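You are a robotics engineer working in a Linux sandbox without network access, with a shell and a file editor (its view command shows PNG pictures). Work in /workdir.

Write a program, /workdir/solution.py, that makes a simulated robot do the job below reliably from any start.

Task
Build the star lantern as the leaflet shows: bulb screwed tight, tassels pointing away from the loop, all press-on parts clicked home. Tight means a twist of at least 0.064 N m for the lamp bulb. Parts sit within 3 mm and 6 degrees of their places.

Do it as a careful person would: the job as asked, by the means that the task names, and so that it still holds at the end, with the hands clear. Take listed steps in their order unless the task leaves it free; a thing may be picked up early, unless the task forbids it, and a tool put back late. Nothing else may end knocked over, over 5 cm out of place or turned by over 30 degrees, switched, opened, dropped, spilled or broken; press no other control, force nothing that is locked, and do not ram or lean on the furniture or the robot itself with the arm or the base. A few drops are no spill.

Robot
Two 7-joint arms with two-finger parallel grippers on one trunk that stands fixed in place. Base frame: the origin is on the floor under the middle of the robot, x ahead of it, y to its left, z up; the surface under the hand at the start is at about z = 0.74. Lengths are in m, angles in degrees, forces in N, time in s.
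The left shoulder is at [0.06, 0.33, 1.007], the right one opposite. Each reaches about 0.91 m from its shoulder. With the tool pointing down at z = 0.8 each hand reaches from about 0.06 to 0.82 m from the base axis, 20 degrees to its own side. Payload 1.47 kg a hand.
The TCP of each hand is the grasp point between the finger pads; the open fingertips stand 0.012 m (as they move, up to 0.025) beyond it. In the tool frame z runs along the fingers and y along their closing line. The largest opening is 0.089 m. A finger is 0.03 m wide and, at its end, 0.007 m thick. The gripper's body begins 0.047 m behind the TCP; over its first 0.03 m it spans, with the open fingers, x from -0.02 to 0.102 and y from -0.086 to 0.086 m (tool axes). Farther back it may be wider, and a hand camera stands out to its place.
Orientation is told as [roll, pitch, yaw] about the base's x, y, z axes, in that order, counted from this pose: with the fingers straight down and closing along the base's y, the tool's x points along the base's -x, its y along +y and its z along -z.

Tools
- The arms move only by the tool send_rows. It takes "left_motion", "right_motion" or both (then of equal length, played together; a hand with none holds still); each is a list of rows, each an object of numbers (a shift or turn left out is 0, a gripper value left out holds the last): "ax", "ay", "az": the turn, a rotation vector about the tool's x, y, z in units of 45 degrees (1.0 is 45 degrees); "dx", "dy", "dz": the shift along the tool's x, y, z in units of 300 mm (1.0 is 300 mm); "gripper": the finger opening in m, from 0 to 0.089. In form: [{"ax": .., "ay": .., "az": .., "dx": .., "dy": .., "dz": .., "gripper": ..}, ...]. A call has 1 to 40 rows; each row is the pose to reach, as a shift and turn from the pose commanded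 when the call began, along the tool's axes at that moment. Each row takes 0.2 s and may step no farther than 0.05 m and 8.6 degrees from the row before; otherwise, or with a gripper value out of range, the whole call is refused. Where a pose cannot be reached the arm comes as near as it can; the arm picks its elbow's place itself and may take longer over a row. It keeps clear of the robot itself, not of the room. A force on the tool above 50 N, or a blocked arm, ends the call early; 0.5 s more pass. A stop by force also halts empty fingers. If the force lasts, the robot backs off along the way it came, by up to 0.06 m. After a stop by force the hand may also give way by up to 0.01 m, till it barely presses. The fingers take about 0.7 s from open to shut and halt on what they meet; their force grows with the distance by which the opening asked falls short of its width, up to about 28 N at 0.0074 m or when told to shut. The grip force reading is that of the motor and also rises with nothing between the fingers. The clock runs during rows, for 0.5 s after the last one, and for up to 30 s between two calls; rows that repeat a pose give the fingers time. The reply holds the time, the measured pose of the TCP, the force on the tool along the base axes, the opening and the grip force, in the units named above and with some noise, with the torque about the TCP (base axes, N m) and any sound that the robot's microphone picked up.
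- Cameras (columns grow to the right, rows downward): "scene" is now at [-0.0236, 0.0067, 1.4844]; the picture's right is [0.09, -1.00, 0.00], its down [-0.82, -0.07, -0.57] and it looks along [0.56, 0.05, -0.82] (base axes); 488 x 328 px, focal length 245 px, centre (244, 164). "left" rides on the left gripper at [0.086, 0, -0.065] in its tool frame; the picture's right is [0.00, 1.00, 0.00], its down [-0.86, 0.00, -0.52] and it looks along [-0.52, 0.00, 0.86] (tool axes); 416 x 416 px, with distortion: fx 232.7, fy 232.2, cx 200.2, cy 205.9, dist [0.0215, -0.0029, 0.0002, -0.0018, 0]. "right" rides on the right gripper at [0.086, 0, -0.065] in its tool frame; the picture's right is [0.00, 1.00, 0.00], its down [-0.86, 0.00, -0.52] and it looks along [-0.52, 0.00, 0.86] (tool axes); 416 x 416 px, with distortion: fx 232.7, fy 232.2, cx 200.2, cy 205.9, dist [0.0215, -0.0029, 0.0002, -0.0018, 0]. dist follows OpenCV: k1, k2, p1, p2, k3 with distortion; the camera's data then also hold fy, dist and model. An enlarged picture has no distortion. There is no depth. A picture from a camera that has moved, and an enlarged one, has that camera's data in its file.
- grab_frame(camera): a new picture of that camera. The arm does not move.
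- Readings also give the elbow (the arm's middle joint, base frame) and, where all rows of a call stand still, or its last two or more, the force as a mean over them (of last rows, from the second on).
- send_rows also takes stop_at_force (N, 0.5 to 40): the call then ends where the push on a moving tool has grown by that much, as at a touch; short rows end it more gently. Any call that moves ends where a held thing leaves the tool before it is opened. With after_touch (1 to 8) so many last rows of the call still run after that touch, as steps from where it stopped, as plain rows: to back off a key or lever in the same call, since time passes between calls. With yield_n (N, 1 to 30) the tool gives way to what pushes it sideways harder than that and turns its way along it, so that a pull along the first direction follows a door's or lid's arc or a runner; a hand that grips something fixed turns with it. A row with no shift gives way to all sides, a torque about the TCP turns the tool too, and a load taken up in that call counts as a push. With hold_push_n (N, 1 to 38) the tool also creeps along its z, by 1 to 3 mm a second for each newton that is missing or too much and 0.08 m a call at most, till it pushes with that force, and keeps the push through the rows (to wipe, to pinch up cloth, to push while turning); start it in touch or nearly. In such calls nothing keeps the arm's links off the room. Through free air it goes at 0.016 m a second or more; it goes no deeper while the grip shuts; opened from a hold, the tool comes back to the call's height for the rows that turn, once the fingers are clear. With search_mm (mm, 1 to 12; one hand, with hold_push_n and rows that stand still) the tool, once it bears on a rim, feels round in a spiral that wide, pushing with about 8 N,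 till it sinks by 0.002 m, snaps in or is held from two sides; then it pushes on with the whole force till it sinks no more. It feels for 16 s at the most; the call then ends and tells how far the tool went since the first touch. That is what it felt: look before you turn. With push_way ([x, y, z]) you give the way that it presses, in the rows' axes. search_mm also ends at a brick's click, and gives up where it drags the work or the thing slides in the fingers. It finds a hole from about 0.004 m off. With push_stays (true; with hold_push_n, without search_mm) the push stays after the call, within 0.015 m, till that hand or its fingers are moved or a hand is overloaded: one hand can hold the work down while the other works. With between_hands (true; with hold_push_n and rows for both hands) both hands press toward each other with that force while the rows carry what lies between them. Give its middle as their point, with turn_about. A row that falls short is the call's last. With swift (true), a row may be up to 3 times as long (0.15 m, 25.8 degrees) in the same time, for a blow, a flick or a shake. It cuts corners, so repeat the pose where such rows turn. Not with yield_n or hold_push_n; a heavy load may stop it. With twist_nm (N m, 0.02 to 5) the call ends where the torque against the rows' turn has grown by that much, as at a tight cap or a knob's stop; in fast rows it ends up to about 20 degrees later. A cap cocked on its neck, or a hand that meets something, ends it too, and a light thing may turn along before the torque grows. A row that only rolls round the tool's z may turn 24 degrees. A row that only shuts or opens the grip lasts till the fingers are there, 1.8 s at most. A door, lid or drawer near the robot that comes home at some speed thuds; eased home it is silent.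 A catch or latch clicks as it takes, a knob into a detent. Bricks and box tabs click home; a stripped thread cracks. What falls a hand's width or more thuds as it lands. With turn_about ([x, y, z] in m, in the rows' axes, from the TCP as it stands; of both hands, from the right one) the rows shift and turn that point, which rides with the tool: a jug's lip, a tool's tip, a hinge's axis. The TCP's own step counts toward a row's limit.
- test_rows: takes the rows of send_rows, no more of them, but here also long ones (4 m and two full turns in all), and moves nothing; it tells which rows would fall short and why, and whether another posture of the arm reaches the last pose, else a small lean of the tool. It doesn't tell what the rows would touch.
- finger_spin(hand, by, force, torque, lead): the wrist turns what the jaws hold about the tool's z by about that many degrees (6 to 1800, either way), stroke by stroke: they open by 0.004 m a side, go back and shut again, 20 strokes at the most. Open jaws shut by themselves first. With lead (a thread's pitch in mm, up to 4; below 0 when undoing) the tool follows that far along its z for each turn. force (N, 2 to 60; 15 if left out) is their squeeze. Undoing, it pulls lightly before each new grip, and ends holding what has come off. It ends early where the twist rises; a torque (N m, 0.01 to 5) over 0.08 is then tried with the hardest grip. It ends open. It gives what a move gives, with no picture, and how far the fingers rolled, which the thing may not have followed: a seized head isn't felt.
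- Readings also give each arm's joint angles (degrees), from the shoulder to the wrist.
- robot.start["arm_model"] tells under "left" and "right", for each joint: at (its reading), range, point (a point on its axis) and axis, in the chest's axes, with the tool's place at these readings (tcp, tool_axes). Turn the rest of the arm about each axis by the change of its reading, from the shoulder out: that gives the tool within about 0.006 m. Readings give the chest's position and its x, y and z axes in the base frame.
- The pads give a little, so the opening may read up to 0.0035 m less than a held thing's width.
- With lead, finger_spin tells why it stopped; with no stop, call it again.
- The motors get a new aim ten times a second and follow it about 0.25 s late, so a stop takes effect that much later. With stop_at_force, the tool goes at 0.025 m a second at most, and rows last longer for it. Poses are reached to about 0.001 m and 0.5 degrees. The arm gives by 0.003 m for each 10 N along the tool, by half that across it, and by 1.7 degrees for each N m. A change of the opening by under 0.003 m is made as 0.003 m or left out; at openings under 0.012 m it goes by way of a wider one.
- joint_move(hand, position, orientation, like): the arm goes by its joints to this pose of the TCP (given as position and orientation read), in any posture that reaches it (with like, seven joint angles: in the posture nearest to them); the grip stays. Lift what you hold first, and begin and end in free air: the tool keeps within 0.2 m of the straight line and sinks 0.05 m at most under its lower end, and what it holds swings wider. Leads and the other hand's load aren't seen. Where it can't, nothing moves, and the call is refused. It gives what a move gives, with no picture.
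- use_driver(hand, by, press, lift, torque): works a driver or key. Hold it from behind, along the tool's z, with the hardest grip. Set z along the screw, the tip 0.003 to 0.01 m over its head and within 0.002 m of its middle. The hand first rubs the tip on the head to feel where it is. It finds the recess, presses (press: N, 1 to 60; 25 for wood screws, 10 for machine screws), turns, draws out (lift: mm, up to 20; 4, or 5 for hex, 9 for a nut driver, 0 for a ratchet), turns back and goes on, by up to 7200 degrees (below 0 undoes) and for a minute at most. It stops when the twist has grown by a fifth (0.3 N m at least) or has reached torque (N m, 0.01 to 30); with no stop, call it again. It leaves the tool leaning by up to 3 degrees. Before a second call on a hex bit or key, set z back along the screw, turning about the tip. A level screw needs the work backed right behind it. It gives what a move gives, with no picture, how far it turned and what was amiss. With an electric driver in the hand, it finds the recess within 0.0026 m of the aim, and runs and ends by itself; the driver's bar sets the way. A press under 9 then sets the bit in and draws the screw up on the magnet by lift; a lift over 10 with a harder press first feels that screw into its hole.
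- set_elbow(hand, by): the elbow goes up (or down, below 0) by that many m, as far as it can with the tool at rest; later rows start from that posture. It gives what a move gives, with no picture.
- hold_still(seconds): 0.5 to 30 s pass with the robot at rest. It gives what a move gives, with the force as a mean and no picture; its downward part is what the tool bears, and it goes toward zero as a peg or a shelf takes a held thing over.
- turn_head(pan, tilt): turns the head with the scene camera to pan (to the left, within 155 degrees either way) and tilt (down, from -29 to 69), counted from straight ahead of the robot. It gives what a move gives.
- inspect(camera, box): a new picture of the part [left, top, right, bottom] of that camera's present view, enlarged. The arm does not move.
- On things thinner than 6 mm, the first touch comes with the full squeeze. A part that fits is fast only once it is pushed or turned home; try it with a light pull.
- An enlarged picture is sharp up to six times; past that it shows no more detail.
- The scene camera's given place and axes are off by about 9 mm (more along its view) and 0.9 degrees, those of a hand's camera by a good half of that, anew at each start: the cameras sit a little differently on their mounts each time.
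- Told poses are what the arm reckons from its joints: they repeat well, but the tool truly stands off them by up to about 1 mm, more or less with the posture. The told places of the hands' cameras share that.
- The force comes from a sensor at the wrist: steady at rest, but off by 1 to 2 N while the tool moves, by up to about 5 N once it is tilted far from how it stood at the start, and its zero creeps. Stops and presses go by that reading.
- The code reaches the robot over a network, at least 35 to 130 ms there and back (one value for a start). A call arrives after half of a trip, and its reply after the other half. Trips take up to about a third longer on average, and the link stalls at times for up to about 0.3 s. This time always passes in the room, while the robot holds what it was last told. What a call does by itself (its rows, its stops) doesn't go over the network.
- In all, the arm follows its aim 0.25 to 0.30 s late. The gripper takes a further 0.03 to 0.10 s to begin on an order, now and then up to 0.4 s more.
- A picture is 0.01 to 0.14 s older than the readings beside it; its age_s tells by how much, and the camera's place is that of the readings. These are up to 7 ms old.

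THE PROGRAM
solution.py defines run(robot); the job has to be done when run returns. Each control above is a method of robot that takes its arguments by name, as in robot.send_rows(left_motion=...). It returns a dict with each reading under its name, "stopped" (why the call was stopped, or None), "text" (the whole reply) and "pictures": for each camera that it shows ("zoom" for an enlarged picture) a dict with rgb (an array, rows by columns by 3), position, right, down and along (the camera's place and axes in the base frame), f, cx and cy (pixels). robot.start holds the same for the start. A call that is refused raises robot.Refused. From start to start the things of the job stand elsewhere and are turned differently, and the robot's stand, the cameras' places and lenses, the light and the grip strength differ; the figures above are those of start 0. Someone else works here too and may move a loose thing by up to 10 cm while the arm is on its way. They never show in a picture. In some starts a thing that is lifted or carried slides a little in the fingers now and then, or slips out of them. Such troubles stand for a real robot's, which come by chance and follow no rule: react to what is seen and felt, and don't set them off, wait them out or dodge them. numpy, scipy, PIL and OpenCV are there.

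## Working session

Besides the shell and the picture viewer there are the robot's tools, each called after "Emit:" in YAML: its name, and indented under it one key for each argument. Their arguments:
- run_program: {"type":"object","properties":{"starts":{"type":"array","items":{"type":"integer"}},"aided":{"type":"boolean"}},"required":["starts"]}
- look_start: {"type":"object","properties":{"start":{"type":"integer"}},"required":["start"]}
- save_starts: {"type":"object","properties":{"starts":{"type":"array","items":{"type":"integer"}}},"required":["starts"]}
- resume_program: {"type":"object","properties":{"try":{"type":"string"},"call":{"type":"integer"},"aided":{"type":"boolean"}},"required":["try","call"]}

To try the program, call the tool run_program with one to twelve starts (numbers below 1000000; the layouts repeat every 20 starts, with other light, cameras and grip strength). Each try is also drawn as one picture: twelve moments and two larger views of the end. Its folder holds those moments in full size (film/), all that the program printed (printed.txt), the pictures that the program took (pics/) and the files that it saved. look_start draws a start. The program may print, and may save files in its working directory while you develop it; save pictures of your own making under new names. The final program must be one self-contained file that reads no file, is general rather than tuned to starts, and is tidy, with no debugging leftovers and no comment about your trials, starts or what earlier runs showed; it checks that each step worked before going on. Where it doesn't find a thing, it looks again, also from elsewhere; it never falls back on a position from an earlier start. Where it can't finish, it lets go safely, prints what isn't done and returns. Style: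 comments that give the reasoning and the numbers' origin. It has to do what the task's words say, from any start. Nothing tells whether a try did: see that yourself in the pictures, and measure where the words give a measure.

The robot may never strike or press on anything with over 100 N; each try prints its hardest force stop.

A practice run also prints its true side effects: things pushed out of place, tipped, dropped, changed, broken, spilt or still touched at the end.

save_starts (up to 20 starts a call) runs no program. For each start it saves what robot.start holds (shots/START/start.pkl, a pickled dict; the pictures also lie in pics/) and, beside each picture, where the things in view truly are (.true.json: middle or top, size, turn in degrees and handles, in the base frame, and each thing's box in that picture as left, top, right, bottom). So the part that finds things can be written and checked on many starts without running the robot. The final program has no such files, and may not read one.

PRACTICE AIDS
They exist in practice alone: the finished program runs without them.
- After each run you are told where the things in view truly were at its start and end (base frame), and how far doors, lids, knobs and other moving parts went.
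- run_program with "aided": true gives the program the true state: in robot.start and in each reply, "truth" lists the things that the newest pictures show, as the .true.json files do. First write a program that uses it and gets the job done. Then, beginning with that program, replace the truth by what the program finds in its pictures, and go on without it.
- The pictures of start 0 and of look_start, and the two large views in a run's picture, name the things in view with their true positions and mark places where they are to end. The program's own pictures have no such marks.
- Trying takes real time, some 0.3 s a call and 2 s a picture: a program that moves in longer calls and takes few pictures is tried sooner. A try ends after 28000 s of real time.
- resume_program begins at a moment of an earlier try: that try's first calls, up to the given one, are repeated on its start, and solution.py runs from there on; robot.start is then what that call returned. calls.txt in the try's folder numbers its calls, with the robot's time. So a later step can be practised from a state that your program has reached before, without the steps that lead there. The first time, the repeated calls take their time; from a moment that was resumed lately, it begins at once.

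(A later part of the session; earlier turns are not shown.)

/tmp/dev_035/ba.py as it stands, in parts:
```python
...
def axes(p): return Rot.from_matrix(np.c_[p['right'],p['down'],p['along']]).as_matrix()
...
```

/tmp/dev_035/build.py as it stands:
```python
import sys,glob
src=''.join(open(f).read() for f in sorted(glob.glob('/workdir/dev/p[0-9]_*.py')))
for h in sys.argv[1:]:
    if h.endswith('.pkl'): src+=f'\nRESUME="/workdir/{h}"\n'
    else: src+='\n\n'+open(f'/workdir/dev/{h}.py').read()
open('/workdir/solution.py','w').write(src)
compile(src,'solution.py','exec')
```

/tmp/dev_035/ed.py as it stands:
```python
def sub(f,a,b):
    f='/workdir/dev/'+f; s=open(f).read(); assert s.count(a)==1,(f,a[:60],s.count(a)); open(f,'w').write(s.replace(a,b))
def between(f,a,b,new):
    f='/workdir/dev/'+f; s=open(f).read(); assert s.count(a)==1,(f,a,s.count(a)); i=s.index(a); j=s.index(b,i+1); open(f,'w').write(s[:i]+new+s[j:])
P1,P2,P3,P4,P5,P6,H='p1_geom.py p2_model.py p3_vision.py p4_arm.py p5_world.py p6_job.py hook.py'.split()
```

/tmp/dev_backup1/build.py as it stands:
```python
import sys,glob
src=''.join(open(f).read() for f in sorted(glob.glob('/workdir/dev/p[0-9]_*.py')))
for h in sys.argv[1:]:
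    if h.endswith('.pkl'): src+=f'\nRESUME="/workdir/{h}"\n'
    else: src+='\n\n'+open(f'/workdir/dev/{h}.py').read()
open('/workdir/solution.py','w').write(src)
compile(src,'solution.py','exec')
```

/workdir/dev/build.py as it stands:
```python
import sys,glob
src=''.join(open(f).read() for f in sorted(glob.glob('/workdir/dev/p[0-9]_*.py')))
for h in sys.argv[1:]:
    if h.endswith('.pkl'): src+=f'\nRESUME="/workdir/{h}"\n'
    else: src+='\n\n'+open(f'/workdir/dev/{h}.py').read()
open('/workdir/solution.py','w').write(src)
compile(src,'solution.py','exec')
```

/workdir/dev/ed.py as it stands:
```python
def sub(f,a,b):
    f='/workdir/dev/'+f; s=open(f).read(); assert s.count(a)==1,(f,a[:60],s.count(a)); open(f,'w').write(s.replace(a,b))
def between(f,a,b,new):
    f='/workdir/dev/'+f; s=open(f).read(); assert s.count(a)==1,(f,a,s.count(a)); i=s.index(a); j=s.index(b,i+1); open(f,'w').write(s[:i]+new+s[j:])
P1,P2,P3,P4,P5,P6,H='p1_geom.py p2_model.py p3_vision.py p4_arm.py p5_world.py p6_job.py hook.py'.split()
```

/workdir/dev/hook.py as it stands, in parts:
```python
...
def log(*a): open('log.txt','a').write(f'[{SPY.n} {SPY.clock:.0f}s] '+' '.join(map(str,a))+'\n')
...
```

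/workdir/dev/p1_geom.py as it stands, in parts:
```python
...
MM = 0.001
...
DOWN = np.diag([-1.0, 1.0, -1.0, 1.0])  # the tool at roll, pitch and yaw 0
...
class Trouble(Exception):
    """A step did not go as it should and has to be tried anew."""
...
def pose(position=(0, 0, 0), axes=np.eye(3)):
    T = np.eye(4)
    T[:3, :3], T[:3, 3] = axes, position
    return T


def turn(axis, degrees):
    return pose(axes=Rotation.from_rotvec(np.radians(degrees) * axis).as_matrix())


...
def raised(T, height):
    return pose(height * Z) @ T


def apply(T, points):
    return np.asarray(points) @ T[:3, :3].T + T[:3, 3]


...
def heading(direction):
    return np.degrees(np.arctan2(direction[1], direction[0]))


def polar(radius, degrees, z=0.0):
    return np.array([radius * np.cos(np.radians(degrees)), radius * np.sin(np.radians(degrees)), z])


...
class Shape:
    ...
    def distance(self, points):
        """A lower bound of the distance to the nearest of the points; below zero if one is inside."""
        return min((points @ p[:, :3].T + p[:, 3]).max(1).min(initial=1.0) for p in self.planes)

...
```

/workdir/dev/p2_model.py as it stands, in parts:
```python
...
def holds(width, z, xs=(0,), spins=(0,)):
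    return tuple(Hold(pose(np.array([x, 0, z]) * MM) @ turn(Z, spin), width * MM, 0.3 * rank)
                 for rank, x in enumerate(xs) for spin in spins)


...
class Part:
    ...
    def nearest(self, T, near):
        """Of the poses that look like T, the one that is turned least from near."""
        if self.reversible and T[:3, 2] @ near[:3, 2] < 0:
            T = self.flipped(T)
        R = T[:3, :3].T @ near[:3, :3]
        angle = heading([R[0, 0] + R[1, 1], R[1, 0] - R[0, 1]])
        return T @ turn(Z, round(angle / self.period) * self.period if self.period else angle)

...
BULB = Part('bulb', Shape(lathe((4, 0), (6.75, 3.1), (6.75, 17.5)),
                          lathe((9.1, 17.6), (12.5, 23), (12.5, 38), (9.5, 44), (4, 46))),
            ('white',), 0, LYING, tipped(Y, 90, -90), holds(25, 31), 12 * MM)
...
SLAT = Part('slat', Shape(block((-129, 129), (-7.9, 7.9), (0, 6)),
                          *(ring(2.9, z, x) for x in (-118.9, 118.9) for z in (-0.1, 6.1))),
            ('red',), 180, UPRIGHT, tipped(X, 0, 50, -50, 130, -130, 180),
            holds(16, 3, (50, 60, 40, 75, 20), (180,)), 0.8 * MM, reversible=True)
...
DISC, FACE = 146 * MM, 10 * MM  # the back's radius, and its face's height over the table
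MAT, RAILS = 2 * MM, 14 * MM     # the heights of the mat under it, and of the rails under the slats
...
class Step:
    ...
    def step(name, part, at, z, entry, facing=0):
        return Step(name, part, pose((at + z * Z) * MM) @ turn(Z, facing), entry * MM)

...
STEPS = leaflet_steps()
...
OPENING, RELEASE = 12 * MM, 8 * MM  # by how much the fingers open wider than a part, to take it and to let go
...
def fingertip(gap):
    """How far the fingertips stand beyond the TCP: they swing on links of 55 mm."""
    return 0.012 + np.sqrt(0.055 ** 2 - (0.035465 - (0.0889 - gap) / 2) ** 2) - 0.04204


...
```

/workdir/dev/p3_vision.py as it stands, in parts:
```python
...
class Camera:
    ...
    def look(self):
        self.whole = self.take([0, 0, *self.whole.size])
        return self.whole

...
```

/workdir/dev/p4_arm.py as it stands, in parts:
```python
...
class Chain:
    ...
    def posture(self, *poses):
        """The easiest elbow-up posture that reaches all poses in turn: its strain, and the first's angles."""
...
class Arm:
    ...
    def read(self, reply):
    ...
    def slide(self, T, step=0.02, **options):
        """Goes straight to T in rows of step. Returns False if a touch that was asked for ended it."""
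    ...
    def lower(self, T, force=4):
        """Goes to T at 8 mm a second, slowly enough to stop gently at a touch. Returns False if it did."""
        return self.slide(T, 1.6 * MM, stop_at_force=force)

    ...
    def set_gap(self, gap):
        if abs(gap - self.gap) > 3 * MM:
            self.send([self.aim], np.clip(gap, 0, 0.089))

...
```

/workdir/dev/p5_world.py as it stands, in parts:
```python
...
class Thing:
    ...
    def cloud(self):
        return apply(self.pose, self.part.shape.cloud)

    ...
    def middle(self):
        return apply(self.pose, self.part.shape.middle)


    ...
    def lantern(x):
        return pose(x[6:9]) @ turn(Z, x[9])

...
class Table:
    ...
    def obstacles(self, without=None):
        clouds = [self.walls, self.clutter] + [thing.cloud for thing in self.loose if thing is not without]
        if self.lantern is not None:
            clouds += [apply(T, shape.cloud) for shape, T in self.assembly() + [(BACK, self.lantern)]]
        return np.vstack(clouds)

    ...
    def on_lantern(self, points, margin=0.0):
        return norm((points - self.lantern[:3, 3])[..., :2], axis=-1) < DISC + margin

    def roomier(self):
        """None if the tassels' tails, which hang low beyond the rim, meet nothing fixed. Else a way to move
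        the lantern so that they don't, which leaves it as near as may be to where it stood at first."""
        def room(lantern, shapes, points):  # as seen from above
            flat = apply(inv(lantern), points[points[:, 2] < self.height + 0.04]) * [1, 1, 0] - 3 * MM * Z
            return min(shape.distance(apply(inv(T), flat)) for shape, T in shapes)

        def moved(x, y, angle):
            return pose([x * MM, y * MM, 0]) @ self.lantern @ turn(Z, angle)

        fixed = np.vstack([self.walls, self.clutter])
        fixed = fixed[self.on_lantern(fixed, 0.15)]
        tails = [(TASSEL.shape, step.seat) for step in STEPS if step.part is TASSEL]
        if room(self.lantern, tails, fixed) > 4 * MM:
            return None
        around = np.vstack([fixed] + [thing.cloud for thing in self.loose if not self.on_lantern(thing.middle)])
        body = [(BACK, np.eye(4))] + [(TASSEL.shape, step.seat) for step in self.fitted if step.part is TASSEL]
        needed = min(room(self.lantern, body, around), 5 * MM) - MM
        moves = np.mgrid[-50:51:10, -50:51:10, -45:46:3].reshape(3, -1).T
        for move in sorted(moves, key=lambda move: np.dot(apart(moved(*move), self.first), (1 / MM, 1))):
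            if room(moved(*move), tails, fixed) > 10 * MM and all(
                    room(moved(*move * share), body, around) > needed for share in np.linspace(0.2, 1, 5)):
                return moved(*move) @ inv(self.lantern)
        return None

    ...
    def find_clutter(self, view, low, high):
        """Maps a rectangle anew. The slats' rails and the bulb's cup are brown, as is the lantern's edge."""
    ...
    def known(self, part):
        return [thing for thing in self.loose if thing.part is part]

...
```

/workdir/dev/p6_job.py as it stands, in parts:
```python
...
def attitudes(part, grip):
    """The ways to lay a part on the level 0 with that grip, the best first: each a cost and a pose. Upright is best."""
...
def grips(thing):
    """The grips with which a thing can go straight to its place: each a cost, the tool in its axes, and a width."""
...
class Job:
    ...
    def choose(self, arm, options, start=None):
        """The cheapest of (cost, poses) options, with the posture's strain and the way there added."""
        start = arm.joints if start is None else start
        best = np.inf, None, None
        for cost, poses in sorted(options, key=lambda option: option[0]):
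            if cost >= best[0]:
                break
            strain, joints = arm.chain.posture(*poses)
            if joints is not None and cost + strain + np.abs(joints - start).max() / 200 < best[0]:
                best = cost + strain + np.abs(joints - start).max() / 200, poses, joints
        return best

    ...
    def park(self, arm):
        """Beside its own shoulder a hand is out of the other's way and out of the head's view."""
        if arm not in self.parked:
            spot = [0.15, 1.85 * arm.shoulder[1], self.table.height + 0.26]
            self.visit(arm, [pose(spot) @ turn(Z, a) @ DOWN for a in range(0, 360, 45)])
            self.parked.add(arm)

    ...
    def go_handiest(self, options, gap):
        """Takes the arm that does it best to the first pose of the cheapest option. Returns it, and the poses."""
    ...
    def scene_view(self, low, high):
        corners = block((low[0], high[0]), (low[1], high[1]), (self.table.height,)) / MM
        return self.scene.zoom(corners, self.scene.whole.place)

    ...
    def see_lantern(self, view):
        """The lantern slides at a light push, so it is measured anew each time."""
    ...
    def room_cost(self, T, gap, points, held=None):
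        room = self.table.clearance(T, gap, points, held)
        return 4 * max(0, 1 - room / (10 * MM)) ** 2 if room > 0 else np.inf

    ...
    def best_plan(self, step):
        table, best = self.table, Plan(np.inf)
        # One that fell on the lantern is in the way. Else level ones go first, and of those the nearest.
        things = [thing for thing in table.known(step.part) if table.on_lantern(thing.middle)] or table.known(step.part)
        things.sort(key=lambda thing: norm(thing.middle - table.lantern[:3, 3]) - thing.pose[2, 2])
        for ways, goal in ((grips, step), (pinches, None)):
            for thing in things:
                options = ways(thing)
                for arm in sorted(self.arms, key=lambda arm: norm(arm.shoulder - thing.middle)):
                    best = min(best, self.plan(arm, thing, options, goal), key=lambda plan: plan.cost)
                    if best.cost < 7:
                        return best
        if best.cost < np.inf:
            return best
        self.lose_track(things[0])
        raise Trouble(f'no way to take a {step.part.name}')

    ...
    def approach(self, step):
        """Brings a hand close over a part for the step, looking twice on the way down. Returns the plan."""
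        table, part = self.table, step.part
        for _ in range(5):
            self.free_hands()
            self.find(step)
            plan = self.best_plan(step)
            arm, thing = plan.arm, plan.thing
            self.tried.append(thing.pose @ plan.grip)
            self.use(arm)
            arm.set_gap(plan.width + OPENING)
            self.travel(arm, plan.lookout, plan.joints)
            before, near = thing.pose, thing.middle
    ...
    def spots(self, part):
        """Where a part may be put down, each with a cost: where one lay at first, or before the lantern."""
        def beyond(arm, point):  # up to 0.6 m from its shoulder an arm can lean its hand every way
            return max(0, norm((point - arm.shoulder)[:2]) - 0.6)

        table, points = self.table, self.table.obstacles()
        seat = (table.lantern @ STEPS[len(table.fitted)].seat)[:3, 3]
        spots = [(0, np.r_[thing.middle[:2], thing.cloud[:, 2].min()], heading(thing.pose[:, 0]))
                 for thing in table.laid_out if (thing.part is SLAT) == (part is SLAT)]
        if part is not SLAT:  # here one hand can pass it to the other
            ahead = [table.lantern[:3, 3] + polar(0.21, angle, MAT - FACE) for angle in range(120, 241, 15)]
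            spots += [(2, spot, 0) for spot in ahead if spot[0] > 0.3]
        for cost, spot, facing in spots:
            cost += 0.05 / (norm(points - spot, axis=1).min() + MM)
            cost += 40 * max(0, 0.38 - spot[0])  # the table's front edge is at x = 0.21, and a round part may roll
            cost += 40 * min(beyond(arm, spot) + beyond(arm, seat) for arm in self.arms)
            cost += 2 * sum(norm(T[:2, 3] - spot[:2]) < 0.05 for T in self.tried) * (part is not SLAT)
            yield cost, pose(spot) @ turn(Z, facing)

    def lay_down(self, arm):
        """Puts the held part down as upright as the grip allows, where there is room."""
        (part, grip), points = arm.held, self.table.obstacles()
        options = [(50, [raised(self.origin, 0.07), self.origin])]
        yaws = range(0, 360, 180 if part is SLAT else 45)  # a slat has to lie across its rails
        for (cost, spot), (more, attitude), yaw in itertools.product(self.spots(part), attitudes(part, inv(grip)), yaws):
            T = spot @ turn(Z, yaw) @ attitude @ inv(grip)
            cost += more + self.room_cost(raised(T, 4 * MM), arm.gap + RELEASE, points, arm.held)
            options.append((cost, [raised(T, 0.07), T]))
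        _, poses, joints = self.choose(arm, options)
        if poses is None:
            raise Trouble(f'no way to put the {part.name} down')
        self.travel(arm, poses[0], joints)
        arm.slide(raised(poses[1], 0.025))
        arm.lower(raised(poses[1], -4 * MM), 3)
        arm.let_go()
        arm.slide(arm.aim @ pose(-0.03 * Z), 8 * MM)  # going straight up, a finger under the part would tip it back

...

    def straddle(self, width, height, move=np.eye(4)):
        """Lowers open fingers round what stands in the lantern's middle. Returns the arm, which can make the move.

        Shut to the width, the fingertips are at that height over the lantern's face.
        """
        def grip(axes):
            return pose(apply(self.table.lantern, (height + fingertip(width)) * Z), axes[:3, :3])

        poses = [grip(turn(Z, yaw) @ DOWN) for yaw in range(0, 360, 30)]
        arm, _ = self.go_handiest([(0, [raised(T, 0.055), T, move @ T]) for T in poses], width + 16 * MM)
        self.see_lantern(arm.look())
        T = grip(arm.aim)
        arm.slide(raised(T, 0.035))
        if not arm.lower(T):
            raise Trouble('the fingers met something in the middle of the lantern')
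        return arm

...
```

View /workdir/pics/m.png

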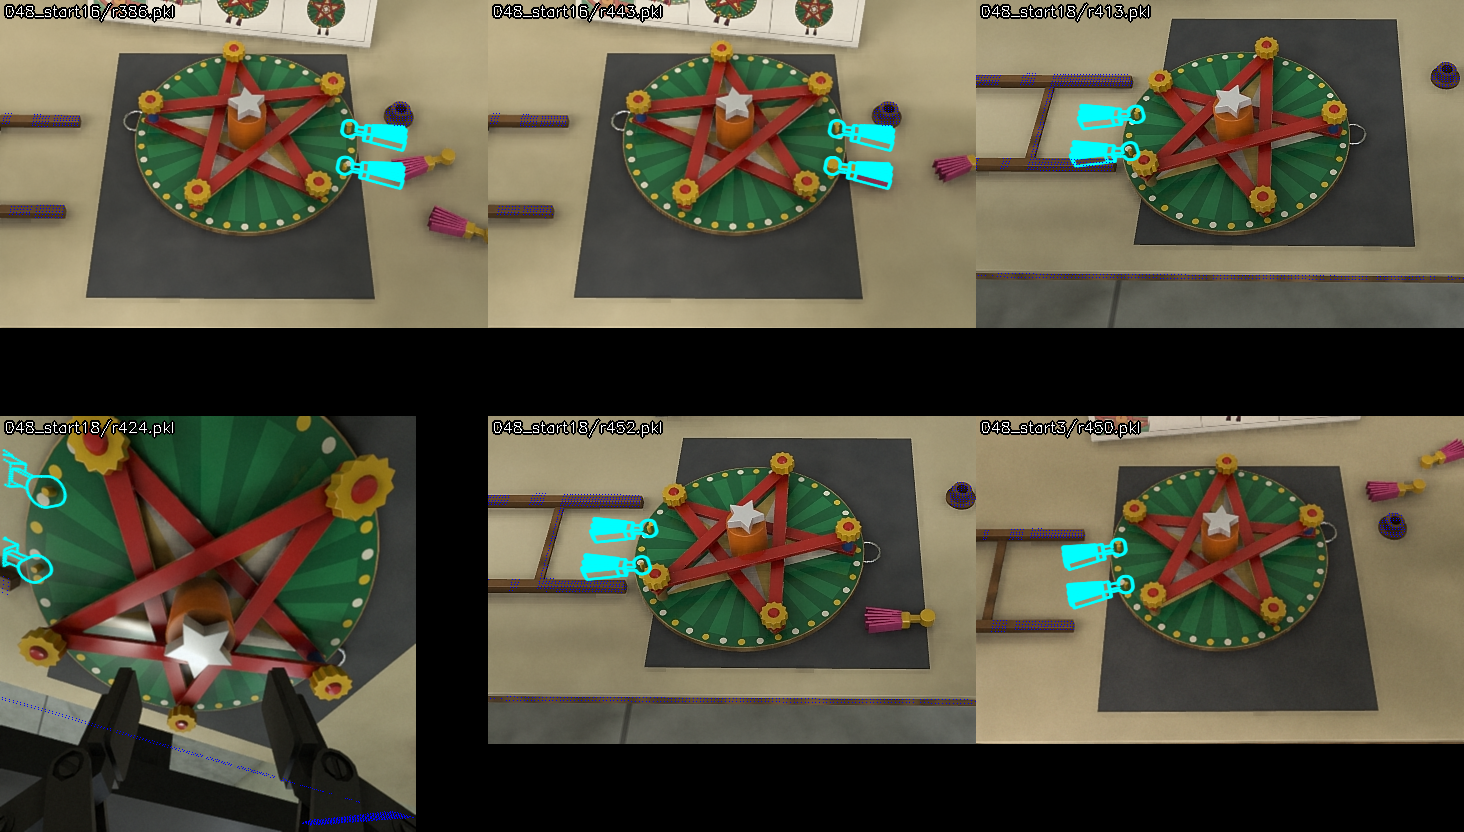

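```bash
cd /workdir && cat > /tmp/e.py <<'E'
exec(open('/workdir/dev/ed.py').read())
between(P5,'''    def roomier(self):''','''        def moved(x, y, angle):''','''    def room(self, lantern, shapes, points):
        """How far (shape, pose) pairs on the lantern stay from what stands on the table, seen from above."""
        flat = apply(inv(lantern), points[points[:, 2] < self.height + 0.04]) * [1, 1, 0] - 3 * MM * Z
        return min(shape.distance(apply(inv(T), flat)) for shape, T in shapes)

    def in_the_way(self, thing, step):
        return (self.on_lantern(thing.middle)
                or self.room(self.lantern, [(step.part.shape, step.seat)], thing.cloud) < 10 * MM)

    def roomier(self):
        """A move of the lantern that takes the tassels' tails clear of all that is fixed, or None if they are.

        They hang low beyond the rim. The move leaves the lantern as near as may be to where it stood at first.
        """
''')
sub(P5,"if room(self.lantern, tails, fixed) > 4 * MM:","if self.room(self.lantern, tails, fixed) > 4 * MM:")
sub(P5,"needed = min(room(self.lantern,","needed = min(self.room(self.lantern,")
sub(P5,'''            if room(moved(*move), tails, fixed) > 10 * MM and all(
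                    room(moved(''','''            if self.room(moved(*move), tails, fixed) > 10 * MM and all(
                    self.room(moved(''')
sub(P6,'''        # One that fell on the lantern is in the way. Else level ones go first, and of those the nearest.
        things = [thing for thing in table.known(step.part) if table.on_lantern(thing.middle)] or table.known(step.part)
''','''        # One that is in the way goes first; else level ones do, and of those the nearest.
        things = [thing for thing in table.known(step.part) if table.in_the_way(thing, step)] or table.known(step.part)
''')
between(P6,'''        spots = [(0, np.r_[thing.middle''','''            cost += 40 * min(beyond''','''        front = min(table.first[0, 3] - DISC, *(thing.middle[0] for thing in table.laid_out))  # the table reaches this
        spots = [(0, np.r_[thing.middle[:2], thing.cloud[:, 2].min()], heading(thing.pose[:, 0]))
                 for thing in table.laid_out if (thing.part is SLAT) == (part is SLAT)]
        if part is not SLAT:  # here one hand can pass it to the other
            ahead = [table.lantern[:3, 3] + polar(0.21, angle, MAT - FACE) for angle in range(105, 256, 15)]
            spots += [(2, spot, 0) for spot in ahead if spot[0] > front]
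        for cost, spot, facing in spots:
            cost += 0.05 / (norm(points - spot, axis=1).min() + MM)
            cost += 40 * max(0, front + 0.1 - spot[0])  # a round part may roll
''')
sub(P6,'''        for (cost, spot), (more, attitude), yaw in itertools.product(self.spots(part), attitudes(part, inv(grip)), yaws):
''','''        lays = attitudes(part, inv(grip))
        for (cost, spot), (more, attitude), yaw in itertools.product(self.spots(part), lays, yaws):
''')
E
python /tmp/e.py
cat >> dev/inj.py <<'E'
def inject3():
    ofp=Job.fit_part; done=[]
    def fit_part(j,step,snaps):
        a=SPINS.get(round(j.table.first[1,3],2)+0.0) if j.table.first is not None else None
        if step is STEPS[2] and a and not done:
            done.append(1); log('INJECT spin',a); n=int(np.ceil(abs(a)/46))
            for _ in range(n):
                move=j.table.lantern@turn(Z,a/n)@inv(j.table.lantern); arm=j.straddle(48*MM,37*MM,move); arm.set_gap(0); b=arm.pose
                ok=arm.lower(move@arm.aim,12); j.table.lantern=arm.pose@inv(b)@j.table.lantern; arm.set_gap(.064); arm.slide(raised(arm.aim,.06)); j.see_lantern(arm.look())
            j.table.first=j.table.lantern
        return ofp(j,step,snaps)
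    Job.fit_part=fit_part
EXTRA.append(inject3)
E
cat > dev/cfg.py <<'E'
P_OFF=0; P_DROP={'*':0}; P_YAW=0; P_END=0; P_LANT=0
SPINS={0.0:180,0.15:-115,-0.05:135,0.1:103,0.05:-150}
E
python dev/build.py hook inj cfg && awk 'length>120' dev/p[0-9]*.py
```

```text
(no output)
```

Emit:
run_program:
  starts: [5,14,9,17,7]
  aided: true

```text
start 5: the program ran to its end; ended at 851 s after 526 calls; force stops 0; side effects: none; picture: runs/050_start5/film.png
truly, at the start (base frame, m): lantern back middle [0.49, 0.001, 0.766], turned -89.0 degrees; star slat middle [0.432, 0.198, 0.752], turned -3.0 degrees; star slat middle [0.44, 0.254, 0.757], turned 1.0 degrees; star slat middle [0.424, 0.299, 0.757], turned 0.0 degrees; star slat middle [0.433, 0.351, 0.757], turned -6.0 degrees; star slat middle [0.471, 0.454, 0.743], turned 3.0 degrees; spacer bead middle [0.588, -0.19, 0.749], turned -110.0 degrees; rosette middle [0.381, -0.219, 0.748], turned -144.0 degrees; rosette middle [0.583, -0.261, 0.748], turned -167.0 degrees; rosette middle [0.454, -0.203, 0.748], turned 57.0 degrees; rosette middle [0.296, 0.085, 0.75], turned -166.0 degrees; rosette middle [0.454, -0.433, 0.748], turned 4.0 degrees; lamp bulb middle [0.245, -0.122, 0.752], turned 93.0 degrees; lamp shade middle [0.384, -0.316, 0.764], turned 47.0 degrees; centre star middle [0.564, -0.415, 0.747], turned -124.0 degrees; tassel middle [0.28, -0.32, 0.749], turned 83.0 degrees
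truly, at the end (base frame, m): lantern back middle [0.478, 0.014, 0.766], turned 8.0 degrees; star slat middle [0.442, 0.01, 0.753], turned 80.0 degrees; star slat middle [0.506, -0.025, 0.759], turned 44.0 degrees; star slat middle [0.474, 0.041, 0.765], turned 8.0 degrees; star slat middle [0.461, -0.031, 0.771], turned -28.0 degrees; star slat middle [0.514, 0.021, 0.777], turned -64.0 degrees; spacer bead middle [0.462, 0.127, 0.765], turned -76.0 degrees; rosette middle [0.591, 0.058, 0.777], turned 129.0 degrees; rosette middle [0.356, 0.024, 0.783], turned -113.0 degrees; rosette middle [0.421, -0.108, 0.77], turned 69.0 degrees; rosette middle [0.461, 0.127, 0.789], turned -141.0 degrees; rosette middle [0.567, -0.087, 0.789], turned 68.0 degrees; lamp bulb middle [0.479, 0.003, 0.774], turned -1.0 degrees; lamp shade middle [0.479, 0.003, 0.782], turned 76.0 degrees; centre star middle [0.481, 0.004, 0.812], turned -64.0 degrees; tassel middle [0.473, -0.163, 0.753], turned 9.0 degrees
slat 3: the slat slipped out of the fingers
The lantern is built.

start 14: the program ran to its end; ended at 840 s after 487 calls; force stops 0; side effects: none; picture: runs/050_start14/film.png
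truly, at the start (base frame, m): lantern back middle [0.529, 0.15, 0.766], turned -90.0 degrees; star slat middle [0.441, 0.33, 0.743], turned -1.0 degrees; star slat middle [0.481, 0.412, 0.757], turned 4.0 degrees; star slat middle [0.487, 0.465, 0.757], turned 0.0 degrees; star slat middle [0.49, 0.5, 0.757], turned 1.0 degrees; star slat middle [0.521, 0.599, 0.743], turned 0.0 degrees; spacer bead middle [0.644, -0.224, 0.749], turned -2.0 degrees; rosette middle [0.59, -0.139, 0.748], turned -54.0 degrees; rosette middle [0.571, -0.238, 0.748], turned 17.0 degrees; rosette middle [0.358, -0.115, 0.748], turned -130.0 degrees; rosette middle [0.404, -0.17, 0.748], turned -177.0 degrees; rosette middle [0.301, -0.042, 0.748], turned -176.0 degrees; lamp bulb middle [0.282, 0.036, 0.752], turned 32.0 degrees; lamp shade middle [0.71, -0.108, 0.764], turned -163.0 degrees; centre star middle [0.417, -0.385, 0.747], turned 108.0 degrees; tassel middle [0.563, -0.384, 0.749], turned -14.0 degrees
truly, at the end (base frame, m): lantern back middle [0.522, 0.143, 0.766], turned -160.0 degrees; star slat middle [0.557, 0.155, 0.753], turned -87.0 degrees; star slat middle [0.486, 0.175, 0.759], turned 57.0 degrees; star slat middle [0.531, 0.117, 0.765], turned 20.0 degrees; star slat middle [0.529, 0.19, 0.771], turned -15.0 degrees; star slat middle [0.489, 0.129, 0.777], turned -52.0 degrees; spacer bead middle [0.562, 0.037, 0.765], turned -29.0 degrees; rosette middle [0.552, 0.273, 0.77], turned 81.0 degrees; rosette middle [0.414, 0.222, 0.789], turned 111.0 degrees; rosette middle [0.42, 0.075, 0.777], turned -159.0 degrees; rosette middle [0.643, 0.158, 0.783], turned 110.0 degrees; rosette middle [0.562, 0.036, 0.789], turned 80.0 degrees; lamp bulb middle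 [0.518, 0.153, 0.774], turned 30.0 degrees; lamp shade middle [0.518, 0.153, 0.782], turned 67.0 degrees; centre star middle [0.516, 0.154, 0.812], turned 56.0 degrees; tassel middle [0.433, 0.295, 0.753], turned -159.0 degrees
The lantern is built.

start 9: the program ran to its end; ended at 996 s after 543 calls; force stops 0; side effects: none; picture: runs/050_start9/film.png
truly, at the start (base frame, m): lantern back middle [0.629, -0.05, 0.766], turned -90.0 degrees; star slat middle [0.626, 0.154, 0.757], turned -3.0 degrees; star slat middle [0.574, 0.203, 0.757], turned 0.0 degrees; star slat middle [0.587, 0.265, 0.757], turned 0.0 degrees; star slat middle [0.591, 0.302, 0.757], turned 0.0 degrees; star slat middle [0.591, 0.397, 0.748], turned -5.0 degrees; spacer bead middle [0.572, -0.266, 0.749], turned -84.0 degrees; rosette middle [0.729, -0.548, 0.748], turned -11.0 degrees; rosette middle [0.628, -0.576, 0.748], turned -85.0 degrees; rosette middle [0.514, -0.263, 0.748], turned 48.0 degrees; rosette middle [0.594, -0.366, 0.748], turned 138.0 degrees; rosette middle [0.789, -0.257, 0.748], turned 57.0 degrees; lamp bulb middle [0.442, -0.102, 0.754], turned 49.0 degrees; lamp shade middle [0.451, -0.358, 0.764], turned 31.0 degrees; centre star middle [0.788, -0.342, 0.747], turned -172.0 degrees; tassel middle [0.418, -0.212, 0.751], turned 132.0 degrees
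truly, at the end (base frame, m): lantern back middle [0.62, -0.042, 0.766], turned -23.0 degrees; star slat middle [0.587, -0.027, 0.753], turned -131.0 degrees; star slat middle [0.624, -0.09, 0.759], turned -167.0 degrees; star slat middle [0.631, -0.017, 0.765], turned 157.0 degrees; star slat middle [0.583, -0.072, 0.771], turned 121.0 degrees; star slat middle [0.655, -0.057, 0.777], turned -95.0 degrees; spacer bead middle [0.665, 0.062, 0.765], turned -155.0 degrees; rosette middle [0.522, 0.03, 0.783], turned 67.0 degrees; rosette middle [0.643, -0.174, 0.789], turned -54.0 degrees; rosette middle [0.665, 0.062, 0.789], turned -24.0 degrees; rosette middle [0.74, -0.064, 0.777], turned -114.0 degrees; rosette middle [0.508, -0.116, 0.77], turned 126.0 degrees; lamp bulb middle [0.616, -0.052, 0.774], turned 165.0 degrees; lamp shade middle [0.616, -0.052, 0.782], turned 29.0 degrees; centre star middle [0.616, -0.055, 0.812], turned -167.0 degrees; tassel middle [0.524, -0.19, 0.753], turned -23.0 degrees
slat 5: the fingers met something beside the slat
slat 5: the slat has to be laid down anew first
The lantern is built.

start 17: the program ran to its end; ended at 1218 s after 730 calls; force stops 0; side effects: none; picture: runs/050_start17/film.png
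truly, at the start (base frame, m): lantern back middle [0.479, 0.1, 0.766], turned -90.0 degrees; star slat middle [0.39, 0.31, 0.757], turned 8.0 degrees; star slat middle [0.428, 0.368, 0.757], turned 0.0 degrees; star slat middle [0.437, 0.415, 0.757], turned 0.0 degrees; star slat middle [0.433, 0.463, 0.757], turned -1.0 degrees; star slat middle [0.463, 0.544, 0.751], turned 13.0 degrees; spacer bead middle [0.265, -0.307, 0.749], turned 1.0 degrees; rosette middle [0.621, -0.137, 0.748], turned -27.0 degrees; rosette middle [0.417, -0.081, 0.748], turned 31.0 degrees; rosette middle [0.488, -0.319, 0.748], turned 65.0 degrees; rosette middle [0.278, -0.394, 0.748], turned -136.0 degrees; rosette middle [0.397, -0.327, 0.748], turned -49.0 degrees; lamp bulb middle [0.321, -0.339, 0.752], turned -3.0 degrees; lamp shade middle [0.438, -0.227, 0.764], turned -6.0 degrees; centre star middle [0.286, -0.124, 0.747], turned 114.0 degrees; tassel middle [0.35, -0.236, 0.749], turned -27.0 degrees
truly, at the end (base frame, m): lantern back middle [0.474, 0.107, 0.766], turned -39.0 degrees; star slat middle [0.446, 0.13, 0.753], turned 33.0 degrees; star slat middle [0.466, 0.059, 0.759], turned -2.0 degrees; star slat middle [0.492, 0.128, 0.765], turned -39.0 degrees; star slat middle [0.43, 0.087, 0.771], turned -75.0 degrees; star slat middle [0.503, 0.084, 0.777], turned -111.0 degrees; rosette middle [0.347, 0.065, 0.77], turned -9.0 degrees; rosette middle [0.545, 0.196, 0.789], turned 142.0 degrees; rosette middle [0.584, 0.054, 0.777], turned 171.0 degrees; rosette middle [0.462, -0.027, 0.789], turned -157.0 degrees; rosette middle [0.398, 0.202, 0.783], turned 141.0 degrees; lamp shade middle [0.467, 0.098, 0.782], turned -106.0 degrees; centre star middle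 [0.467, 0.096, 0.812], turned 177.0 degrees; tassel middle [0.342, -0.011, 0.753], turned -38.0 degrees; tassel middle [0.389, -0.048, 0.753], turned -39.0 degrees
bulb: no clear way for the left arm
bulb: no clear way for the left arm
bulb: the bulb has to be laid down anew first
The lantern is built.

start 7: the program ran to its end; ended at 905 s after 519 calls; force stops 0; side effects: none; picture: runs/050_start7/film.png
truly, at the start (base frame, m): lantern back middle [0.579, 0.05, 0.766], turned -90.0 degrees; star slat middle [0.49, 0.272, 0.757], turned -4.0 degrees; star slat middle [0.533, 0.321, 0.757], turned 0.0 degrees; star slat middle [0.537, 0.365, 0.757], turned 0.0 degrees; star slat middle [0.567, 0.402, 0.757], turned 0.0 degrees; star slat middle [0.614, 0.5, 0.743], turned -22.0 degrees; spacer bead middle [0.587, -0.215, 0.749], turned 45.0 degrees; rosette middle [0.483, -0.17, 0.748], turned 15.0 degrees; rosette middle [0.6, -0.427, 0.748], turned -160.0 degrees; rosette middle [0.44, -0.266, 0.748], turned -161.0 degrees; rosette middle [0.767, -0.196, 0.748], turned 108.0 degrees; rosette middle [0.534, -0.268, 0.748], turned 69.0 degrees; lamp bulb middle [0.639, -0.294, 0.752], turned -37.0 degrees; lamp shade middle [0.781, -0.277, 0.764], turned 177.0 degrees; centre star middle [0.37, -0.202, 0.747], turned 116.0 degrees; tassel middle [0.434, -0.361, 0.749], turned -174.0 degrees
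truly, at the end (base frame, m): lantern back middle [0.566, 0.046, 0.766], turned -171.0 degrees; star slat middle [0.603, 0.05, 0.753], turned 81.0 degrees; star slat middle [0.537, 0.084, 0.759], turned 45.0 degrees; star slat middle [0.571, 0.018, 0.765], turned -171.0 degrees; star slat middle [0.582, 0.091, 0.771], turned -28.0 degrees; star slat middle [0.53, 0.04, 0.777], turned -63.0 degrees; spacer bead middle [0.583, -0.067, 0.765], turned 50.0 degrees; rosette middle [0.583, -0.067, 0.789], turned 39.0 degrees; rosette middle [0.476, 0.146, 0.789], turned -112.0 degrees; rosette middle [0.688, 0.036, 0.783], turned 129.0 degrees; rosette middle [0.622, 0.167, 0.77], turned 159.0 degrees; rosette middle [0.452, 0.001, 0.777], turned 129.0 degrees; lamp bulb middle [0.564, 0.057, 0.774], turned -167.0 degrees; lamp shade middle [0.564, 0.057, 0.782], turned 131.0 degrees; centre star middle [0.565, 0.054, 0.812], turned -171.0 degrees; tassel middle [0.569, 0.222, 0.753], turned -170.0 degrees
The lantern is built.
```

```bash
cd /workdir && python dev/build.py; for s in 5 14; do grep -A16 "INJECT spin" runs/050_start$s/log.txt | cut -c1-130; done; n=$(grep "INJECT spin" runs/050_start5/log.txt | sed 's/\[\([0-9]*\).*/\1/'); awk -v n=$n '$1>n && $1<n+14' runs/050_start5/calls.log | cut -c1-260; python dev/sum.py 050_start17 050_start9 | cut -c1-240 | head -14; grep -h FINAL runs/050_start*/log.txt | cut -c1-420
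```

```text
[116 264s] INJECT spin 180
[119 267s] lantern 0.97 change [ 0.43  0.4   0.43  0.14 -0.05  0.09]
[121 273s]   lower True short by [-0.18  0.19  0.26] F [-0.3 -0.2  0.1]
[123 277s]   lower True short by [-0.1  -0.01  0.26] F [-0.8 -0.1  0. ]
[126 279s] lantern 0.98 change [ -0.55  -0.36   0.27  -0.06   0.1  -16.88]
[128 281s] lantern 0.98 change [-0.22 -0.1  -0.2   0.    0.    0.01]
[130 287s]   lower True short by [-0.45  0.19  0.19] F [-0.4 -0.2 -0.1]
[132 292s]   lower True short by [0.08 0.34 0.09] F [ 0.1 -0.4 -0.1]
[135 294s] lantern 0.96 change [ -1.31  -0.06   0.44   0.04   0.04 -20.61]
[137 296s] lantern 0.98 change [-0.02  0.07 -0.07  0.    0.05 -0.02]
[139 302s]   lower True short by [0.12 0.34 0.41] F [-0.2 -0.3  0.1]
[141 306s]   lower True short by [0.25 0.48 0.01] F [-0.2 -0.2 -0.1]
[144 308s] lantern 0.97 change [ -0.94   0.47   0.47   0.26   0.11 -22.16]
[146 311s] lantern 0.98 change [ 0.    0.3  -0.2   0.01  0.02  0.04]
[148 318s]   lower True short by [-0.15  0.46  0.24] F [-0.3 -0.3  0. ]
[150 322s]   lower True short by [ 0.24  0.68 -0.16] F [-0.4 -0.2  0. ]
[153 324s] lantern 0.98 change [ -0.54   1.05   0.41   0.25   0.04 -20.14]
[117 270s] INJECT spin -115
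[120 272s] lantern 0.95 change [ 0.03 -2.   -0.52 -0.09 -0.06  0.06]
[122 279s]   lower True short by [ 0.28 -0.28 -0.53] F [ 0.2 -0.1 -0.3]
[124 282s]   lower True short by [ 0.35 -0.13 -0.63] F [ 0.3 -0.8 -0.5]
[127 285s] lantern 0.92 change [ 0.09 -0.22  0.57  0.05  0.09 14.02]
[129 287s] lantern 0.95 change [-0.12  0.23 -0.1   0.04 -0.04 -0.  ]
[131 294s]   lower True short by [-0.07  0.28  0.2 ] F [ 0.2  0.  -0.3]
[133 298s]   lower True short by [-0.03  0.39  0.  ] F [-0.1  0.3 -0.1]
[136 300s] lantern 0.94 change [ 0.    0.03  0.65 -0.05  0.09 17.47]
[138 302s] lantern 0.94 change [ 0.09 -0.15 -0.51  0.01  0.02  0.01]
[140 308s]   lower True short by [-0.15 -0.15 -0.34] F [ 0.3 -0.3 -0.2]
[142 312s]   lower True short by [ 0.07  0.08 -0.34] F [ 0.3 -0.5 -0.1]
[145 314s] lantern 0.92 change [-0.34  0.02  0.25 -0.1   0.1  14.36]
[145 314s] ===== slat 1 real 355
[145 314s] plan slat 1 left  cost 1.0 at [434. 327. 751.  -0.  -2. 180.] grip [-50.   0.  26.   0.   0.  -0.] tilt 2 cpu 0.2
[153 331s]   lower False short by [ 0.42 -0.19  0.95] F [ 0.3 -0.4 -0.3]
[158 337s] held 0.84/0.82 n=34 change [-0.51 -0.1  -0.24 -0.25 -0.3  -0.22] gap 0.016
117 265.6 send_rows right [479.3   1.5 913.4] [0.0, 0.0, -90.0] F[-0.2, -0.2, -0.2] T[0.03, -0.03, 0.0] gap 0.0636   ''  
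118 266.7 joint_move right [478.7   2.4 864.3] [0.0, -0.1, -90.0] F[-0.4, 0.0, -0.4] T[0.01, -0.06, 0.0] gap 0.0636   ''  
120 267.8 send_rows right [479.5   2.3 845.5] [0.0, 0.0, -90.0] F[-0.1, 0.0, 0.0] T[0.01, -0.03, 0.01] gap 0.0636   ''  
121 272.8 send_rows right [479.3   2.1 810.1] [0.0, 0.0, -90.0] F[-0.3, -0.2, 0.1] T[0.03, -0.05, 0.0] gap 0.0636 4  ''  
122 274.5 send_rows right [478.9   2.3 810.4] [-0.1, -0.1, -90.0] F[-3.0, -0.9, 0.7] T[0.06, -0.08, -0.02] gap 0.0476   ''  
123 277.0 send_rows right [479.1   2.1 810.1] [0.0, -0.1, -45.2] F[-0.8, -0.1, 0.0] T[0.06, -0.07, -0.1] gap 0.0476 12  ''  
124 278.0 send_rows right [479.1   2.1 810.1] [0.0, -0.1, -45.2] F[-0.3, -0.3, -0.2] T[0.06, -0.05, 0.0] gap 0.064   ''  
125 279.4 send_rows right [478.7   2.2 869.3] [0.0, -0.1, -45.2] F[-0.5, -0.2, -0.5] T[0.04, -0.08, 0.0] gap 0.064   ''  
127 280.9 joint_move right [479.4   2.5 864.6] [-0.1, 0.0, -60.1] F[-0.4, -0.2, -0.2] T[0.04, -0.07, 0.01] gap 0.064   ''  
129 282.4 send_rows right [479.4   1.9 844.4] [0.0, 0.0, -60.0] F[-0.2, -0.4, 0.0] T[0.06, -0.04, 0.0] gap 0.064   ''  
## 050_start17
 G15[rosette] G1
43 bulb: RTURN(ln-79,t11) close0.04/2 hunt(288 -349 755 157 88 -24 0.74) hunt(289 -349 754 59 89 -123 0.69) LTURN(ln-12,t22) !!joint_move was refused: it found no way there; nothing moved call !!joint_move was refused: it found no way there
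170 bulb: LTURN(ln12,t22) !!joint_move was refused: it found no way there; nothing moved call !!joint_move was refused: it found no way there; nothing moved call !!joint_move was refused: it found no way there; nothing moved call !!joint_mo
259 bulb: RTURN(ln-21,t22) !!the bulb has to be laid down anew first take
271 bulb: v3.1 laid[384 -63 754 -90 15 135 10] hunt(380 -61 753 30 89 -106 0.82) L(ln56,t33) h.93 v6.0 ok.82/.84z4.1 ok.75/.72z-0.4
318 shade: R(ln64,t26) h.83 v2.8 b16 ok.79/.78z-1.3 v4.1 *snap b42 INJECT spin 103 LANT0.92/18 LANT0.92/17 LANT0.94/16
388 slat 1: L(ln0,t0) h.84 ok.83/.64
408 slat 2: L(ln0,t0) h.85 v1.8 ok.67/.59
426 slat 3: L(ln0,t1) v1.6 h.86 ok.56/.53
445 slat 4: L(ln0,t1) h.84 v1.9 ok.57/.70
463 bead: R(ln-24,t24) h.83 v35.6 h.86 v35.8 S(-2.6 1.2 -33.7 F0 6s stopped in row 3 (right hand): it sank and bears again, or is held from two sides; the com) ok.77/.78z1.1
489 slat 5: L(ln0,t2) h.76 LANT0.77/3 v2.3 ok.72/.62
511 rosette 1: R(ln16,t16) h.75~3mm/1 v3.6 h.70 *snap b16 ok.88/.89z1.6
[486 840s] FINAL bulb:[0,0,0] shade:[0,0,1] slat 1:[0,0,0]y1t180 slat 2:[0,0,0]y1 slat 3:[0,0,0]y0 slat 4:[0,0,0]y1 bead:[1,1,0] slat 5:[1,-1,0]y0 rosette 1:[1,0,-1]y0 rosette 2:[-1,0,-2]y1 rosette 3:[0,-1,-1]y1 rosette 4:[0,0,-1]y0 rosette 5:[-1,-1,-1]y1 star:[-2,1,2]y0 tassel 1:[-58,-22,-1]y1 tassel 2:[-1,-2,-1]y1
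[729 1218s] FINAL bulb:[0,0,0] shade:[0,0,1] slat 1:[0,-1,0]y0 slat 2:[1,-1,0]y1 slat 3:[1,0,0]y0 slat 4:[0,-1,0]y0 bead:[-1,0,0] slat 5:[0,-1,0]y0 rosette 1:[-1,0,-1]y1 rosette 2:[1,-1,-2]y0 rosette 3:[0,0,-1]y0 rosette 4:[-1,-1,-1]y0 rosette 5:[1,-1,-1]y2 star:[0,-2,2]y0 tassel 1:[1,-1,-1]y1 tassel 2:[-45,36,-1]y1
[525 850s] FINAL bulb:[-1,0,0] shade:[-1,0,1] slat 1:[1,0,0]y0 slat 2:[0,0,0]y0 slat 3:[0,0,0]y0 slat 4:[0,0,0]y0 bead:[0,0,0] slat 5:[0,1,0]y0 rosette 1:[-1,0,-1]y1 rosette 2:[0,-1,-2]y1 rosette 3:[-1,0,-1]y1 rosette 4:[0,-1,-1]y-1 rosette 5:[1,0,-1]y0 star:[1,1,2]y0 tassel 1:[1,0,-1]y1 tassel 2:[-59,-8,-1]y1
[518 905s] FINAL bulb:[0,0,0] shade:[0,0,1] slat 1:[1,-1,0]y0 slat 2:[0,0,0]y0 slat 3:[1,-1,0]y0 slat 4:[0,0,0]y-1 bead:[-1,0,0] slat 5:[0,1,0]y0 rosette 1:[-1,0,-1]y0 rosette 2:[1,-1,-2]y0 rosette 3:[-1,1,-1]y0 rosette 4:[0,-1,-1]y0 rosette 5:[0,1,-1]y-1 star:[1,-3,2]y0 tassel 1:[0,-1,-1]y1 tassel 2:[60,8,-1]y1
[542 996s] FINAL bulb:[0,0,0] shade:[0,0,1] slat 1:[0,0,0]y0 slat 2:[0,0,0]y0 slat 3:[0,0,0]y0 slat 4:[0,0,0]y0 bead:[0,-1,0] slat 5:[1,-2,0]y0 rosette 1:[0,-1,-1]y-1 rosette 2:[-1,1,-2]y-1 rosette 3:[0,-1,-1]y-1 rosette 4:[1,0,-1]y0 rosette 5:[-1,0,-1]y-1 star:[0,-3,2]y0 tassel 1:[0,1,-1]y0 tassel 2:[-55,24,-1]y0
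```

```bash
cd /workdir && cat > /tmp/e.py <<'E'
exec(open('/workdir/dev/ed.py').read())
between(P6,'''    def straddle(self''','''        for _ in range(5):
            # The task asks''','''    def drag(self, move):
        """Moves the lantern by its top slat, whose flat sides cannot turn between the pads."""
        table, before, points = self.table, self.table.lantern, self.table.obstacles()
        top = Thing(SLAT, before @ [step for step in STEPS if step.part is SLAT][-1].seat)
        gap, options = SLAT.holds[0].width + OPENING, []
        for cost, grip, _ in grips(top):
            T = raised(top.pose @ grip, MM)
            options.append((cost + self.room_cost(T, gap, points), [raised(T, 0.06), T, move @ T]))
        arm, (_, T, _) = self.go_handiest(options, gap)
        self.see_lantern(arm.look())
        T = table.lantern @ inv(before) @ T
        arm.slide(raised(T, 0.025))
        if not arm.lower(T):
            raise Trouble('the fingers met something beside the top slat')
        try:
            arm.set_gap(0)
            start = arm.pose
            arm.lower(move @ arm.aim, 12)  # it slides at about 2 N
            table.lantern = arm.pose @ inv(start) @ table.lantern
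        finally:
            arm.set_gap(gap)
        arm.slide(raised(arm.aim, 0.06))
        self.see_lantern(arm.look())

    def make_room(self):
        """Turns or slides the lantern if a tassel would come to lie on the rails or the cup."""
        for arm in self.arms:
            self.park(arm)
        low, high = self.table.lantern[:3, 3] - 0.26, self.table.lantern[:3, 3] + 0.26
        self.table.find_clutter(self.scene_view(low, high), low, high)
        for _ in range(3):
            if (move := self.table.roomier()) is not None:
                self.drag(move)

    def screw(self, step):
        """Takes the standing bulb from above and turns it until the twist rises."""
        def grip(axes):  # the pads cover the globe's straight part when the fingertips are 29 mm above the seat
            return pose(apply(self.table.lantern @ step.seat, (29 * MM + fingertip(width)) * Z), axes[:3, :3])

        width = BULB.holds[0].width
        poses = [grip(turn(Z, yaw) @ DOWN) for yaw in range(0, 360, 30)]
        arm, _ = self.go_handiest([(0, [raised(T, 0.05), T]) for T in poses], width + 16 * MM)
        self.see_lantern(arm.look())
        T = grip(arm.aim)
        arm.slide(raised(T, 0.03))
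        if not arm.lower(T):
            raise Trouble('the fingers met the bulb')
''')
sub(P6,'''            strain, joints = arm.chain.posture(*poses)
''','''            strain, joints = arm.chain.posture(*poses)
            strain += 80 * max(0, 0.35 - norm(poses[0][:2, 3] - arm.shoulder[:2] * [1, -1]))  # the other arm is there
''')
s=open('/workdir/dev/inj.py').read(); i=s.index('def inject3')
open('/workdir/dev/inj.py','w').write(s[:i]+'''def inject3():
    ofp=Job.fit_part; done=[]
    def fit_part(j,step,snaps):
        a=SPINS.get(round(j.table.first[1,3],2)+0.0) if j.table.first is not None else None
        if step is STEPS[SPIN_AT] and a and not done:
            done.append(1); log('INJECT spin',a); n=int(np.ceil(abs(a)/46))
            for _ in range(n): j.drag(j.table.lantern@turn(Z,a/n)@inv(j.table.lantern))
            j.table.first=j.table.lantern
        return ofp(j,step,snaps)
    Job.fit_part=fit_part
EXTRA.append(inject3)
''')
E
python /tmp/e.py
cat > dev/cfg.py <<'E'
P_OFF=0; P_DROP={'*':0}; P_YAW=0; P_END=0; P_LANT=0
SPINS={0.0:180,0.15:-115,-0.05:160,0.1:103,0.05:-175}; SPIN_AT=9
E
python dev/build.py hook inj cfg && awk 'length>120' dev/p[0-9]*.py
```

```text
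(no output)
```

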